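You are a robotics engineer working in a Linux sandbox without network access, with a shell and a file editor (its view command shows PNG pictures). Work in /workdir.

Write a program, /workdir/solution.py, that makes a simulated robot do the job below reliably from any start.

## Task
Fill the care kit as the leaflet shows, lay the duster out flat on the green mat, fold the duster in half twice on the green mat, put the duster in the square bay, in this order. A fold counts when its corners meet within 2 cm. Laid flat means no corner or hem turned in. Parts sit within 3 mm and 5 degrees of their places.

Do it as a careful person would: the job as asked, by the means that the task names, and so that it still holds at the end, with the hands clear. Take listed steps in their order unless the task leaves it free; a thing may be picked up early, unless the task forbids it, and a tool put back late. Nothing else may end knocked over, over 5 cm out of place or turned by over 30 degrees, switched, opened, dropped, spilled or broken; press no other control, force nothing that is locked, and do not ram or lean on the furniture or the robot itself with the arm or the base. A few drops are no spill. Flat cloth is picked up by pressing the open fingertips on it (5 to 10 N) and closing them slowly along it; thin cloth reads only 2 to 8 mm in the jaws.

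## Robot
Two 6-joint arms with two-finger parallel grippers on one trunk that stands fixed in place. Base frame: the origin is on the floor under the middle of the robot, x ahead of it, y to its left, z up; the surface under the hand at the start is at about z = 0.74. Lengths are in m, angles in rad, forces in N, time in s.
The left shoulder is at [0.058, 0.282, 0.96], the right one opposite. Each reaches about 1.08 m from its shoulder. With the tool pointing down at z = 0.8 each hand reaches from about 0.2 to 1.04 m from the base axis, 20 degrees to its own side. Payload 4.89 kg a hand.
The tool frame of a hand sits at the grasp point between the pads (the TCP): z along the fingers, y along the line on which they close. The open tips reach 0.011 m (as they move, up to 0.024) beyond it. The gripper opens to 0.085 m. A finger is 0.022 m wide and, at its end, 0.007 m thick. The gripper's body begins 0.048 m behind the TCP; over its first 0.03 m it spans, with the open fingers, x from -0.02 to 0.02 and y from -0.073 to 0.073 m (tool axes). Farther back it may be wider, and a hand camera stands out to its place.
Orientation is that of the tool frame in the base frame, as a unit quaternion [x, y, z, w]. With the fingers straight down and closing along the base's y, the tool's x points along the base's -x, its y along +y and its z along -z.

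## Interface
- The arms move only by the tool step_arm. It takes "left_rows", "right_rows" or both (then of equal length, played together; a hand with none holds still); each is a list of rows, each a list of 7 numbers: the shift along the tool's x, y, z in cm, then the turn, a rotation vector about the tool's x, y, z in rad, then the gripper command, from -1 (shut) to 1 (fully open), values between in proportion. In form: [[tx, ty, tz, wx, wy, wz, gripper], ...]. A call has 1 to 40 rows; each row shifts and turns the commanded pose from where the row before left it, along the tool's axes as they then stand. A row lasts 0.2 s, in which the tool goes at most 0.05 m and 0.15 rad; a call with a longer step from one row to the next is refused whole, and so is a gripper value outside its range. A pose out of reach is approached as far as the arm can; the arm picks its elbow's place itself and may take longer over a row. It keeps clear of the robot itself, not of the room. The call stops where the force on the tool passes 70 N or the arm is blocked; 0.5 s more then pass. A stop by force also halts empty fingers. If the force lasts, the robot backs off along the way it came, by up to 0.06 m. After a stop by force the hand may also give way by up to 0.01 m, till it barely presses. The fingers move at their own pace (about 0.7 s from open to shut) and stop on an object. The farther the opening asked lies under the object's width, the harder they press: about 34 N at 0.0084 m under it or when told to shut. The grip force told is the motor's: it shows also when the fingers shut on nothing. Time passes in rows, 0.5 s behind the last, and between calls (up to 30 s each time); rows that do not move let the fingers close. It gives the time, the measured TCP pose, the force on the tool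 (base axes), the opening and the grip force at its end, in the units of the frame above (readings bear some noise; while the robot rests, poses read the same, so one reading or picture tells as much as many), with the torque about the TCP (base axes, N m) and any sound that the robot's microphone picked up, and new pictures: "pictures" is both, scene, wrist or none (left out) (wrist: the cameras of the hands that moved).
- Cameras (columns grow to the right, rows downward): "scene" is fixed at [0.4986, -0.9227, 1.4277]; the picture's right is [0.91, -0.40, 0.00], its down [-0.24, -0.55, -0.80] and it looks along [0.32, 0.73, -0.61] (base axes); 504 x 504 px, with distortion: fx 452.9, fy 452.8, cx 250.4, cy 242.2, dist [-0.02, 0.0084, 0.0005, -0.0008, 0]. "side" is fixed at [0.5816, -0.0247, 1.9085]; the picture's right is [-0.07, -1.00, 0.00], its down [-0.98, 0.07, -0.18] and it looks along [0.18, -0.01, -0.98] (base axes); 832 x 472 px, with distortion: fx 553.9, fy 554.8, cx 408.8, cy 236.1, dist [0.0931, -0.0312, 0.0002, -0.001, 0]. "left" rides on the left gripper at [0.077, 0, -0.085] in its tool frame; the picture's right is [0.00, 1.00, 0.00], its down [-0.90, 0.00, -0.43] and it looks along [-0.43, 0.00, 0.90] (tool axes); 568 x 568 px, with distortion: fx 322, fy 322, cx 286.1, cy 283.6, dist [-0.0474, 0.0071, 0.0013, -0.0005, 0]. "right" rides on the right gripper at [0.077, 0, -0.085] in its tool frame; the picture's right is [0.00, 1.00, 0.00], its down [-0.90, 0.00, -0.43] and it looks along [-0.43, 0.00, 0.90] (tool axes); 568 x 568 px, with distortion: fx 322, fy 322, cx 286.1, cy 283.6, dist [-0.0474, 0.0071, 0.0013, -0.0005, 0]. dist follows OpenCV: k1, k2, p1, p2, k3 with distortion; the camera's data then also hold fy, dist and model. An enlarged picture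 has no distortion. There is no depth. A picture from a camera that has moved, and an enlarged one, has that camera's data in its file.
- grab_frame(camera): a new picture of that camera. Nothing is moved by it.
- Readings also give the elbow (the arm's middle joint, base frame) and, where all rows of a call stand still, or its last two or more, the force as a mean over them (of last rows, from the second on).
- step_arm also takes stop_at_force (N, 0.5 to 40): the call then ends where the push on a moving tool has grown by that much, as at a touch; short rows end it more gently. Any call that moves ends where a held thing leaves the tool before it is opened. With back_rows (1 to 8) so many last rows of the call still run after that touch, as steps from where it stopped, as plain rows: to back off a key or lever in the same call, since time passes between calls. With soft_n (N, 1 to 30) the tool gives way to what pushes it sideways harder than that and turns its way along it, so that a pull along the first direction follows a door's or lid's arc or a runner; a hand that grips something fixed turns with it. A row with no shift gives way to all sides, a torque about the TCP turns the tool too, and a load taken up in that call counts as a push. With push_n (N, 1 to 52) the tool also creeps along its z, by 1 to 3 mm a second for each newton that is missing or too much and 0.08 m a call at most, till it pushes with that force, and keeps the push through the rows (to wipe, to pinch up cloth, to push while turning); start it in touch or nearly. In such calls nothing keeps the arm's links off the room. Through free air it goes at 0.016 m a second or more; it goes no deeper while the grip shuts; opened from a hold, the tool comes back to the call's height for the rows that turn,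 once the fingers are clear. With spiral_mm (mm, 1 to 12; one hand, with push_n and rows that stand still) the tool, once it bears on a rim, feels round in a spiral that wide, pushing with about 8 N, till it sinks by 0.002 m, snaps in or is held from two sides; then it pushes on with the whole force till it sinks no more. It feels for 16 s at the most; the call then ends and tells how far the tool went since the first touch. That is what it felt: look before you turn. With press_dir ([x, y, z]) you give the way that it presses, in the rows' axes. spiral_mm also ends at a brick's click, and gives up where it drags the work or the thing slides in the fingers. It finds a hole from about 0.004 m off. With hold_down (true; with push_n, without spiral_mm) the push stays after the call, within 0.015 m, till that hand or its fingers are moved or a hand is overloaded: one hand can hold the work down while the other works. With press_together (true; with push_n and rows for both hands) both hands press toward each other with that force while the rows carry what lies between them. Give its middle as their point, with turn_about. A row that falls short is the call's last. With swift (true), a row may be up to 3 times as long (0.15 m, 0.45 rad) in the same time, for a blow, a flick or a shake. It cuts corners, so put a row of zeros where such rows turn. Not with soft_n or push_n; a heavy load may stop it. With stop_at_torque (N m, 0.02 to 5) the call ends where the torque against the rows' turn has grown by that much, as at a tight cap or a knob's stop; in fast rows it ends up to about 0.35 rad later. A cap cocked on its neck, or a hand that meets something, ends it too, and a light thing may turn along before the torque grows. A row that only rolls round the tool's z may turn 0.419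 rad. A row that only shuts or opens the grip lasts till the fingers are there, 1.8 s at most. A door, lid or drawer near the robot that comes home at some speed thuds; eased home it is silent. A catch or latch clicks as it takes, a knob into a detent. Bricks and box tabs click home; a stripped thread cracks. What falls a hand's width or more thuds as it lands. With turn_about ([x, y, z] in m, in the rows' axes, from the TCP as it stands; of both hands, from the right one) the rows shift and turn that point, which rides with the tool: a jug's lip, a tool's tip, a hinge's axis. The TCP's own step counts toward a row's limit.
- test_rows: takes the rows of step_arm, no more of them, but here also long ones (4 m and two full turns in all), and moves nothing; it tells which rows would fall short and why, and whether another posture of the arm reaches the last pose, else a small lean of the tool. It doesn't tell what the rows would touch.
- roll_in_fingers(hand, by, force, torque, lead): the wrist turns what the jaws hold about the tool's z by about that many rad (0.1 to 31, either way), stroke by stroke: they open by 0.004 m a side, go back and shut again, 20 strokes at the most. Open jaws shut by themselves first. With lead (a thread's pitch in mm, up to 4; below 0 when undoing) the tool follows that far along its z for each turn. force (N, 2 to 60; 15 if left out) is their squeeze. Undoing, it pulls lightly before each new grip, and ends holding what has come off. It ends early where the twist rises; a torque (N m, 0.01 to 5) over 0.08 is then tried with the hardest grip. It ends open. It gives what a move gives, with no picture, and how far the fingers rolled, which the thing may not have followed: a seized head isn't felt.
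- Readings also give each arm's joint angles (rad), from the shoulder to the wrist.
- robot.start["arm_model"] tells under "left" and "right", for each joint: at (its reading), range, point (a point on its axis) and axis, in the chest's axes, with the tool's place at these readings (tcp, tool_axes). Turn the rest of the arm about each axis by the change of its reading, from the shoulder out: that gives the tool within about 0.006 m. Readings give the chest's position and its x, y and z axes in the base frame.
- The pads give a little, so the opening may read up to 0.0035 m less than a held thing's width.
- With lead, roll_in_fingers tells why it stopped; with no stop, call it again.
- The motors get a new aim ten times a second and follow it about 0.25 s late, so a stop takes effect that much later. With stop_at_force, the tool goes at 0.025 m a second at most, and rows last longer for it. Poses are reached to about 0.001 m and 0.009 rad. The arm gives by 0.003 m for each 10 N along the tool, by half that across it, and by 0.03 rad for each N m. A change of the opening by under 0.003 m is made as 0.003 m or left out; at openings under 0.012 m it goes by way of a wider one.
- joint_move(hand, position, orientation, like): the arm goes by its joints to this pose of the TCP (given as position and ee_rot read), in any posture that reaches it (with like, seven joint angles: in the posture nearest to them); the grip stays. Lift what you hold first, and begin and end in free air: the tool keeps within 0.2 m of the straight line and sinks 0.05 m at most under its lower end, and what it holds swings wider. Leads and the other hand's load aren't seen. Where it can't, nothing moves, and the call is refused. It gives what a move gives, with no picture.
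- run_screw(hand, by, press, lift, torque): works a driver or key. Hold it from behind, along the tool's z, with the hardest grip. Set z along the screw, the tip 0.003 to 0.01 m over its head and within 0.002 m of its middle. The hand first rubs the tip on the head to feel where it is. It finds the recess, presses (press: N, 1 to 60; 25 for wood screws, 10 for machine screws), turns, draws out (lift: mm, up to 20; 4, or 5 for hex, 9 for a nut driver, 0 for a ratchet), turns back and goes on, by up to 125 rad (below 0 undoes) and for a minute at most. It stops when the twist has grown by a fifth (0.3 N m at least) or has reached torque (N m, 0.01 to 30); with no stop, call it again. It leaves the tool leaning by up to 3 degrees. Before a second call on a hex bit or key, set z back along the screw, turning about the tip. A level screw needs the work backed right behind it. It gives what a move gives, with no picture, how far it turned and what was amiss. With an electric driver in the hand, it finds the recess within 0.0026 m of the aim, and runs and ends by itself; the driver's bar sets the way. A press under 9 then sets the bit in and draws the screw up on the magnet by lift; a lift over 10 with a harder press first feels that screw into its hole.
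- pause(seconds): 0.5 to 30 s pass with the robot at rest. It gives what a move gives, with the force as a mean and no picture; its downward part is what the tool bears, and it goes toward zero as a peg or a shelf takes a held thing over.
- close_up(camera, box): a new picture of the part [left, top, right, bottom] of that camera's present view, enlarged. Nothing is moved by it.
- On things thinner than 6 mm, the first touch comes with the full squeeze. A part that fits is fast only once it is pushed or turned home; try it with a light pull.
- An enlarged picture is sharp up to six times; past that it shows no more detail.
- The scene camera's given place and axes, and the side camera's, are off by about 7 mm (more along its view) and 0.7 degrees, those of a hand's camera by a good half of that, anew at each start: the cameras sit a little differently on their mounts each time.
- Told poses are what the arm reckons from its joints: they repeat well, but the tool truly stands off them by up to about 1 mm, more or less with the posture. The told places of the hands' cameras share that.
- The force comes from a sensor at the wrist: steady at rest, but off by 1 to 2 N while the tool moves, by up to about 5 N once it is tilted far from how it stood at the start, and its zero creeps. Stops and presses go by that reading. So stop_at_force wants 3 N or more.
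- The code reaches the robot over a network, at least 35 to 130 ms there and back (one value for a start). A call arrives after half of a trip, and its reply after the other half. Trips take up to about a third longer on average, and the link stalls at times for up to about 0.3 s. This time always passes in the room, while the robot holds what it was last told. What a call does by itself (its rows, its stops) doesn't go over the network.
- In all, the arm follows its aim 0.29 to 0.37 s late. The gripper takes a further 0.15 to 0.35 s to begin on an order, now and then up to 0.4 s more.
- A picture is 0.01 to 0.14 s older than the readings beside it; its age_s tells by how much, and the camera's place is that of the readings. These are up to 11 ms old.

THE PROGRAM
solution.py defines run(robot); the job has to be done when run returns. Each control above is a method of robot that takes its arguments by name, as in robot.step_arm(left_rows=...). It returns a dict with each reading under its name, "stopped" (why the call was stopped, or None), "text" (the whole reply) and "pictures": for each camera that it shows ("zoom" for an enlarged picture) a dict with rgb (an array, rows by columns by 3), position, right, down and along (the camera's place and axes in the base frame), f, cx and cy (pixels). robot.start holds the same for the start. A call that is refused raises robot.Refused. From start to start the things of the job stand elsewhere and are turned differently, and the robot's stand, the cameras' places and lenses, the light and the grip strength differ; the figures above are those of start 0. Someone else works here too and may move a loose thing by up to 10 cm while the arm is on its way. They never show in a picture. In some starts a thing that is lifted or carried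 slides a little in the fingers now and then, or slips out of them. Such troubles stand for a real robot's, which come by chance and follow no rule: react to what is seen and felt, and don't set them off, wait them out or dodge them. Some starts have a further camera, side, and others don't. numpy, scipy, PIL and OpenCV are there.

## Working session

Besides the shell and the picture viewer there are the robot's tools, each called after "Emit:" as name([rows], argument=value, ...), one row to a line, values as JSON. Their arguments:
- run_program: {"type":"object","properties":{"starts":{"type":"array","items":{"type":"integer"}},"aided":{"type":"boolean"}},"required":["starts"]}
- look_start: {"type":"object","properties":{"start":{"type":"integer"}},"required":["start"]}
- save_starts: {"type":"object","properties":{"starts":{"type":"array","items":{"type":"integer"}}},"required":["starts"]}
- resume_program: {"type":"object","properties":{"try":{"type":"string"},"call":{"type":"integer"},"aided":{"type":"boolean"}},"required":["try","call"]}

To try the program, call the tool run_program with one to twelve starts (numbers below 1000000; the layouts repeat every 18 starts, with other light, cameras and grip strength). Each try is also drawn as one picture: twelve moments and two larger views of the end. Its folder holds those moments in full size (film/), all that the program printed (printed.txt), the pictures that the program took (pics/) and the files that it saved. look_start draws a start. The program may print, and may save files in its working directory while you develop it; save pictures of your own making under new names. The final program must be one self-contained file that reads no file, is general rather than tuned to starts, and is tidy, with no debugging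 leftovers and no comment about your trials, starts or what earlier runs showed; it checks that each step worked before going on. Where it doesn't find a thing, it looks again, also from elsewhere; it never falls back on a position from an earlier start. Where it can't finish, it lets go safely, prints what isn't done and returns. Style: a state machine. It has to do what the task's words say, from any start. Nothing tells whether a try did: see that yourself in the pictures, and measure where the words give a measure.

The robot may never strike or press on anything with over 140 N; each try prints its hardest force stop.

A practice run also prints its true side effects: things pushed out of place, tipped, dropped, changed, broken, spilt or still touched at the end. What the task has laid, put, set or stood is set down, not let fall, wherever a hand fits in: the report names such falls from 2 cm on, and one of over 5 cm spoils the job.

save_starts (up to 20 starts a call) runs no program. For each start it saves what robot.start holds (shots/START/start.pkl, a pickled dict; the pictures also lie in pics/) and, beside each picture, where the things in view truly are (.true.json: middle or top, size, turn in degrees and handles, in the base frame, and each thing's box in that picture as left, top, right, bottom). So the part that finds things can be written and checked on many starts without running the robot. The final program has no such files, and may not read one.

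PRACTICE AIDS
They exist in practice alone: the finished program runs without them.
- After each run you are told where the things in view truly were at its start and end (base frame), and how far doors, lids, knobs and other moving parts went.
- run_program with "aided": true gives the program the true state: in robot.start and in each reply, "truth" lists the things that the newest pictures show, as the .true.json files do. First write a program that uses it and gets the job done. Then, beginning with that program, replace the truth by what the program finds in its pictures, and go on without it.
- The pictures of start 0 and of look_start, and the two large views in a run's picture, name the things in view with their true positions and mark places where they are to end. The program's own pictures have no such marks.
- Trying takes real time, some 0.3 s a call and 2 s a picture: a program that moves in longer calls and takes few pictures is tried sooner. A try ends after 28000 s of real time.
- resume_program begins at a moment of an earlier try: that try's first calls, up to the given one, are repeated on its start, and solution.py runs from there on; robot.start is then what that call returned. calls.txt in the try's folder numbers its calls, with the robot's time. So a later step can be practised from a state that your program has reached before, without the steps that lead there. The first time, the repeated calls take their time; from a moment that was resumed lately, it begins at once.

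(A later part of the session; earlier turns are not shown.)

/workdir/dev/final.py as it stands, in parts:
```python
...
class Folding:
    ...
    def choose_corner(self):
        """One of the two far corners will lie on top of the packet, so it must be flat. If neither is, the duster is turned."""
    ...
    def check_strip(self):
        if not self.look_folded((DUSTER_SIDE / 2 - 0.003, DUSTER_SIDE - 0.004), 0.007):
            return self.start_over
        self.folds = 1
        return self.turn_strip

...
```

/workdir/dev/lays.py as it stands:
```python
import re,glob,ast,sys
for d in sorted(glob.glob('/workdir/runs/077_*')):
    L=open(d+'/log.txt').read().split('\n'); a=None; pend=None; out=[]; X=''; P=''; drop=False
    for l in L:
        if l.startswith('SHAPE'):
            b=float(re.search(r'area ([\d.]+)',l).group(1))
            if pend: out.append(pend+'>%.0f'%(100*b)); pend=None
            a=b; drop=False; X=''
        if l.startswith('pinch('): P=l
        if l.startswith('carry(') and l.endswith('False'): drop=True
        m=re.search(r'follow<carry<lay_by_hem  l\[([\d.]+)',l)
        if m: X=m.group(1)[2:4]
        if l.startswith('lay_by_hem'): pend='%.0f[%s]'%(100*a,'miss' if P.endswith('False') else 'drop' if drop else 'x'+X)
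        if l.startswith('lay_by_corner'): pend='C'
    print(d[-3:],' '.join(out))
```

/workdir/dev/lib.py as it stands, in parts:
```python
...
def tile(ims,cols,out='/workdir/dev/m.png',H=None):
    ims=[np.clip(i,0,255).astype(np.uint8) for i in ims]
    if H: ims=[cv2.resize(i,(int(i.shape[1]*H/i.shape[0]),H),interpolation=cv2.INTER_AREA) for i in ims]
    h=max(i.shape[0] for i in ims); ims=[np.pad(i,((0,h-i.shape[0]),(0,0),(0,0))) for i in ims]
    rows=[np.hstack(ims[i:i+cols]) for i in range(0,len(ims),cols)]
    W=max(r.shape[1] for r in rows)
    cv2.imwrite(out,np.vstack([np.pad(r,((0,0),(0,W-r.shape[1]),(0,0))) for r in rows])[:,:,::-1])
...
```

```bash
cd /workdir; cp dev/final.py solution.py; tail -5 solution.py; grep -n "open(\|V\.get\|/workdir\|pickle\|TIME_LIMIT" solution.py
sed -i 's/07\[46\]_/077_/' dev/lays.py; python3 dev/lays.py
for s in 144 146 148; do echo "== $s"; grep -E "^(survey|check_|choose|start_over|fetch|SHAPE.* c |inner|ridges|lump|measure_bite|stretch|fold_again|turn_strip)" runs/077_start$s/log.txt | grep -v "check_part\|check_kit" | sed -E 's/survey\(\) -> //; s/SHAPE ([0-9]+) c area ([0-9.]+).*\] \[([0-9]+)\.0, ([0-9]+)\.0\] flaw ([0-9]+) cuts (\[[^]]*\]).*/[S\1 \3x\4 f\5 \6]/; s/lay_by_//; s/\(\) -> /:/' | tr '\n' ' ' | cut -c1-2600; echo; done
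for d in runs/077_*; do echo ${d: -3} partlost $(grep -cE "^carry\((left|right),.*False" $d/log.txt) clothlost $(grep -cE "^carry\(\{.*False" $d/log.txt) stand $(grep -c "^stand_part_up" $d/log.txt) restarts $(grep -c "^start_over" $d/log.txt); done
timeout 60 python3 - <<'E'
exec(open('/workdir/dev/lib.py').read())
ims=[]
for s in range(144,156):
    L=open('/workdir/runs/077_start%d/log.txt'%s).read().split('\n'); n=None; flat=strip=None
    for l in L:
        if l.startswith('SHAPE'): n=int(l.split()[1])
        if l.startswith('choose_corner() -> fold_once'): flat=n
        if l.startswith('check_strip() -> turn'): strip=n
    for k in (flat,strip,n):
        ims.append(cv2.imread('/workdir/runs/077_start%d/s%02d.png'%(s,n if k is None else k))[:,:,::-1])
tile(ims,9,H=180)
E
```

```text
        print("Not done: " + "; ".join(undone) if undone else "The kit is filled, and the folded duster is in its bay.")


def run(robot):
    Job(robot).run()
1937:TIME_LIMIT = 25000.0
1953:        state, deadline = self.prepare, time.time() + TIME_LIMIT
144 C>20 C>37 37[x64]>39 39[x90]>50 C>35 35[x64]>42 42[x90]>86
145 C>44 44[x64]>44 44[x90]>44 44[x64]>95
146 C>42 42[x90]>40 40[x64]>48 48[drop]>16 C>18 C>54 54[x64]>67 67[x90]>92 97[x91]>95 98[x62]>87 88[x90]>95 C>38 38[x90]>78 78[x61]>94 C>38 38[x91]>46 46[x64]>86
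147 C>34 34[x64]>63 63[x90]>85 92[x61]>91
148 C>36 36[x64]>38 38[drop]>28 C>54 54[x90]>42 42[x64]>89 C>26 C>24 C>36 36[x90]>43 43[drop]>46 46[x64]>47 47[x90]>46 46[x64]>44 C>49 49[x90]>45 45[drop]>86 84[x64]>90 92[drop]>64 64[x90]>92 92[x90]>85 84[x64]>90 C>51
149 C>34 34[x90]>47 47[x64]>93
150 C>33 33[x64]>47 47[x91]>88 C>33 33[x90]>35 35[x90]>49 49[x64]>53 53[x91]>86 91[x62]>91
151 C>36 36[x91]>43 43[x64]>94
152 C>41 41[x90]>42 42[x64]>82 82[x90]>93
153 C>35 35[drop]>35 35[x91]>87 87[x62]>95
154 C>41 41[x64]>47 47[x90]>87
155 C>29 29[x64]>38 38[x90]>77 77[x64]>95 90[x90]>93
== 144
corner corner hem hem corner hem hem smooth [S8 290x288 f9 [4, 4, 1, 2]] stretch [S9 288x288 f6 [8, 3, 4, 2]] stretch:choose_corner choose_corner:fold_once [S10 147x295 f3 [6, 2, 3, 4]] ridges:0 inner_hem:0.003997 check_strip:turn_strip turn_strip:fold_again measure_bite:0.02196 fold_again:check_packet [S12 146x146 f2 [3, 5, 2, 2]] ridges:0 inner_hem:0.00367 lump((1,-1)) -> 0 check_packet:pack [S13 147x146 f2 [2, 3, 6, 3]] ridges:0 inner_hem:0.003292 lump((1,1)) -> 0 check_bay:check_all 

== 146
corner hem hem hem corner corner hem hem [S8 283x288 f16 [13, 2, 0, 3]] brush_corners [S9 291x292 f11 [3, 3, 2, 24]] untuck [S10 296x292 f11 [21, 2, 1, 3]] brush_corners [S11 293x295 f9 [2, 2, 1, 23]] hem smooth [S13 295x293 f4 [18, 0, 1, 2]] brush_corners [S14 295x294 f4 [17, 0, 1, 1]] untuck [S15 296x293 f3 [15, 2, 1, 1]] brush_corners [S16 296x293 f3 [16, 2, 1, 2]] hem smooth [S18 266x294 f4 [3, 12, 1, 1]] brush_corners [S19 266x294 f4 [3, 14, 1, 2]] hem smooth [S21 293x295 f6 [2, 9, 2, 3]] brush_corners [S22 293x295 f5 [12, 2, 3, 1]] untuck [S24 297x294 f3 [3, 1, 4, 3]] stretch [S25 296x294 f3 [2, 1, 2, 4]] stretch:choose_corner choose_corner:fold_once [S26 148x297 f2 [2, 3, 3, 3]] ridges:3e-06 inner_hem:0.003283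 check_strip:turn_strip turn_strip:fold_again measure_bite:0.02638 fold_again:check_packet [S28 149x150 f2 [3, 7, 4, 3]] ridges:0.000962 check_packet:start_over start_over:survey corner hem hem smooth [S33 293x293 f8 [2, 3, 3, 1]] stretch [S34 292x292 f4 [1, 4, 2, 4]] stretch:choose_corner choose_corner:fold_once [S35 148x295 f3 [1, 3, 2, 3]] ridges:0 inner_hem:0.003651 check_strip:turn_strip turn_strip:fold_again measure_bite:0.02593 fold_again:check_packet [S37 145x148 f2 [3, 2, 3, 3]] ridges:0.000968 check_packet:start_over start_over:survey corner hem hem [S41 267x286 f13 [9, 2, 14, 1]] brush_corners smooth [S43 292x294 f7 [5, 2, 3, 3]] stretch [S44 292x289 f4 [5, 5, 2, 5]] stretch:choose_corner choose_corner:fold_once [S45 148x295 f4 [2, 3, 2, 2]] ridges:1.5e-05 inner_hem:0.002822 check_strip:turn_strip turn_strip:fold_again 

== 148
corner hem hem corner hem hem smooth [S7 291x289 f8 [3, 2, 1, 2]] stretch [S8 290x289 f4 [3, 2, 2, 3]] stretch:choose_corner choose_corner:fold_once [S9 148x293 f3 [2, 2, 3, 3]] ridges:0 inner_hem:0.003005 check_strip:turn_strip turn_strip:fold_again measure_bite:0.02491 fold_again:check_packet [S11 147x148 f1 [2, 3, 2, 3]] ridges:0.00069 check_packet:start_over start_over:survey corner corner corner hem hem hem hem hem corner hem hem [S23 270x284 f18 [1, 7, 8]] hem smooth [S25 292x283 f12 [13, 3, 2, 8]] brush_corners [S26 292x285 f12 [8, 3, 3, 7]] hem hem smooth [S29 289x288 f13 [3, 3, 1, 5]] stretch [S30 291x285 f18 [7, 3, 2, 7]] stretch:survey [S31 291x285 f17 [7, 3, 2, 6]] hem [S32 261x288 f12 [3, 2, 3, 6]] hem smooth [S34 290x291 f9 [0, 4, 2, 4]] stretch [S35 291x289 f12 [2, 5, 3, 4]] stretch:choose_corner choose_corner:fold_once [S36 139x291 f6 [5, 4, 9, 7]] ridges:0.000236 inner_hem:0.003735 check_strip:turn_strip turn_strip:fold_again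 measure_bite:0.0263 fold_again:check_packet [S38 147x146 f4 [2, 6, 2, 2]] ridges:2e-06 inner_hem:0.01744 check_packet:start_over start_over:survey corner hem 

144 partlost 0 clothlost 0 stand 0 restarts 0
145 partlost 3 clothlost 0 stand 0 restarts 0
146 partlost 5 clothlost 1 stand 0 restarts 2
147 partlost 4 clothlost 0 stand 0 restarts 0
148 partlost 3 clothlost 5 stand 0 restarts 2
149 partlost 0 clothlost 0 stand 0 restarts 0
150 partlost 0 clothlost 0 stand 0 restarts 1
151 partlost 3 clothlost 0 stand 2 restarts 0
152 partlost 1 clothlost 0 stand 0 restarts 0
153 partlost 0 clothlost 1 stand 0 restarts 0
154 partlost 0 clothlost 0 stand 0 restarts 0
155 partlost 1 clothlost 0 stand 0 restarts 0
```

View /workdir/dev/m.png

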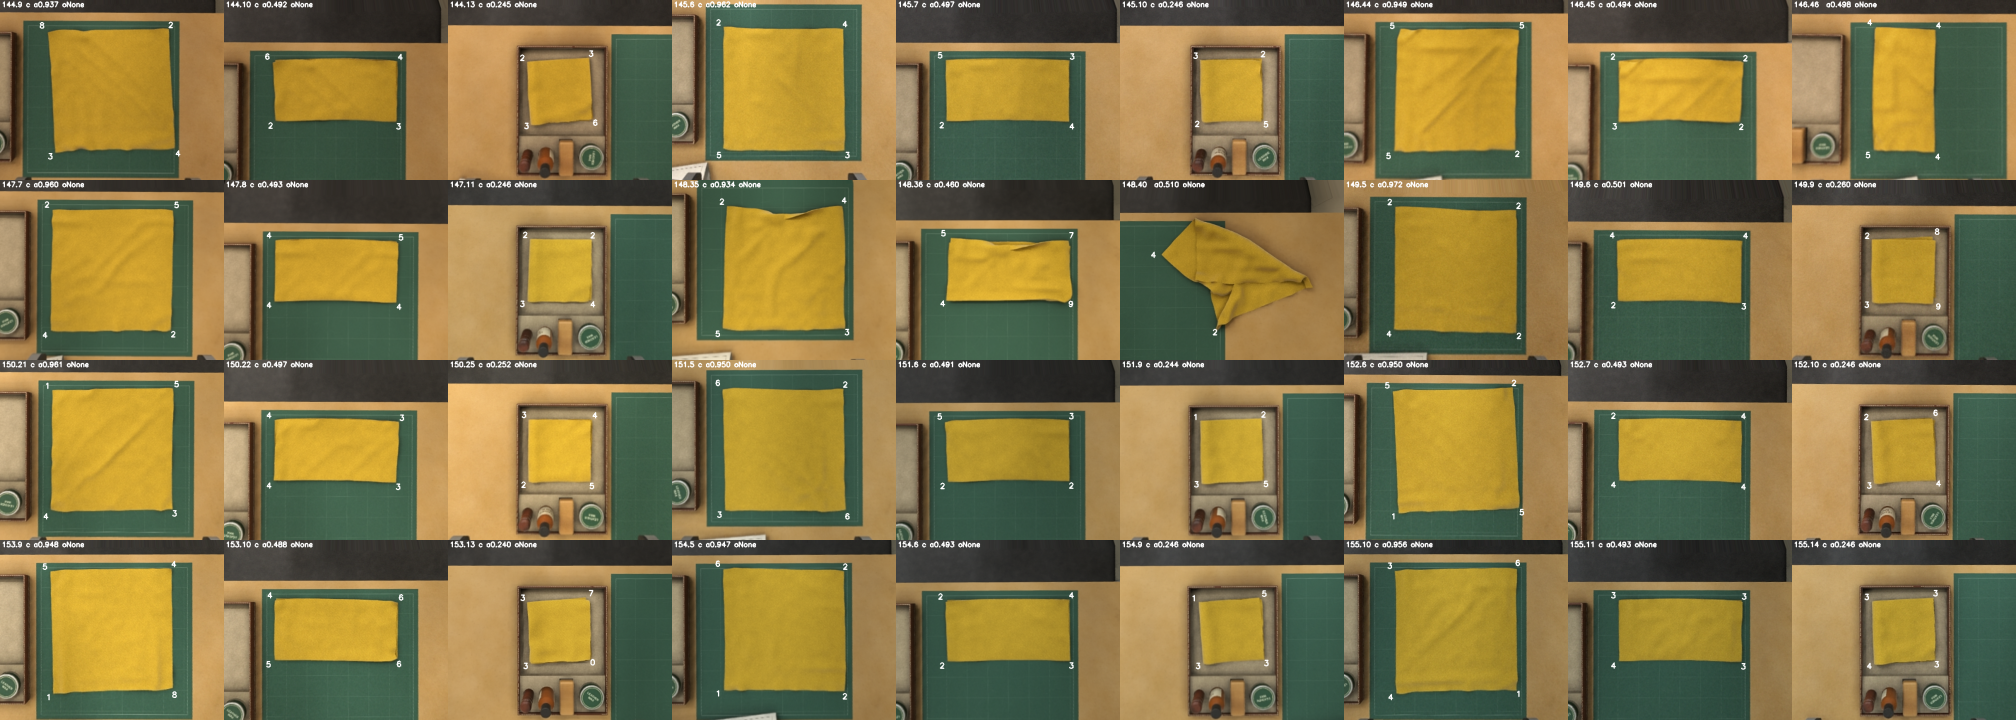

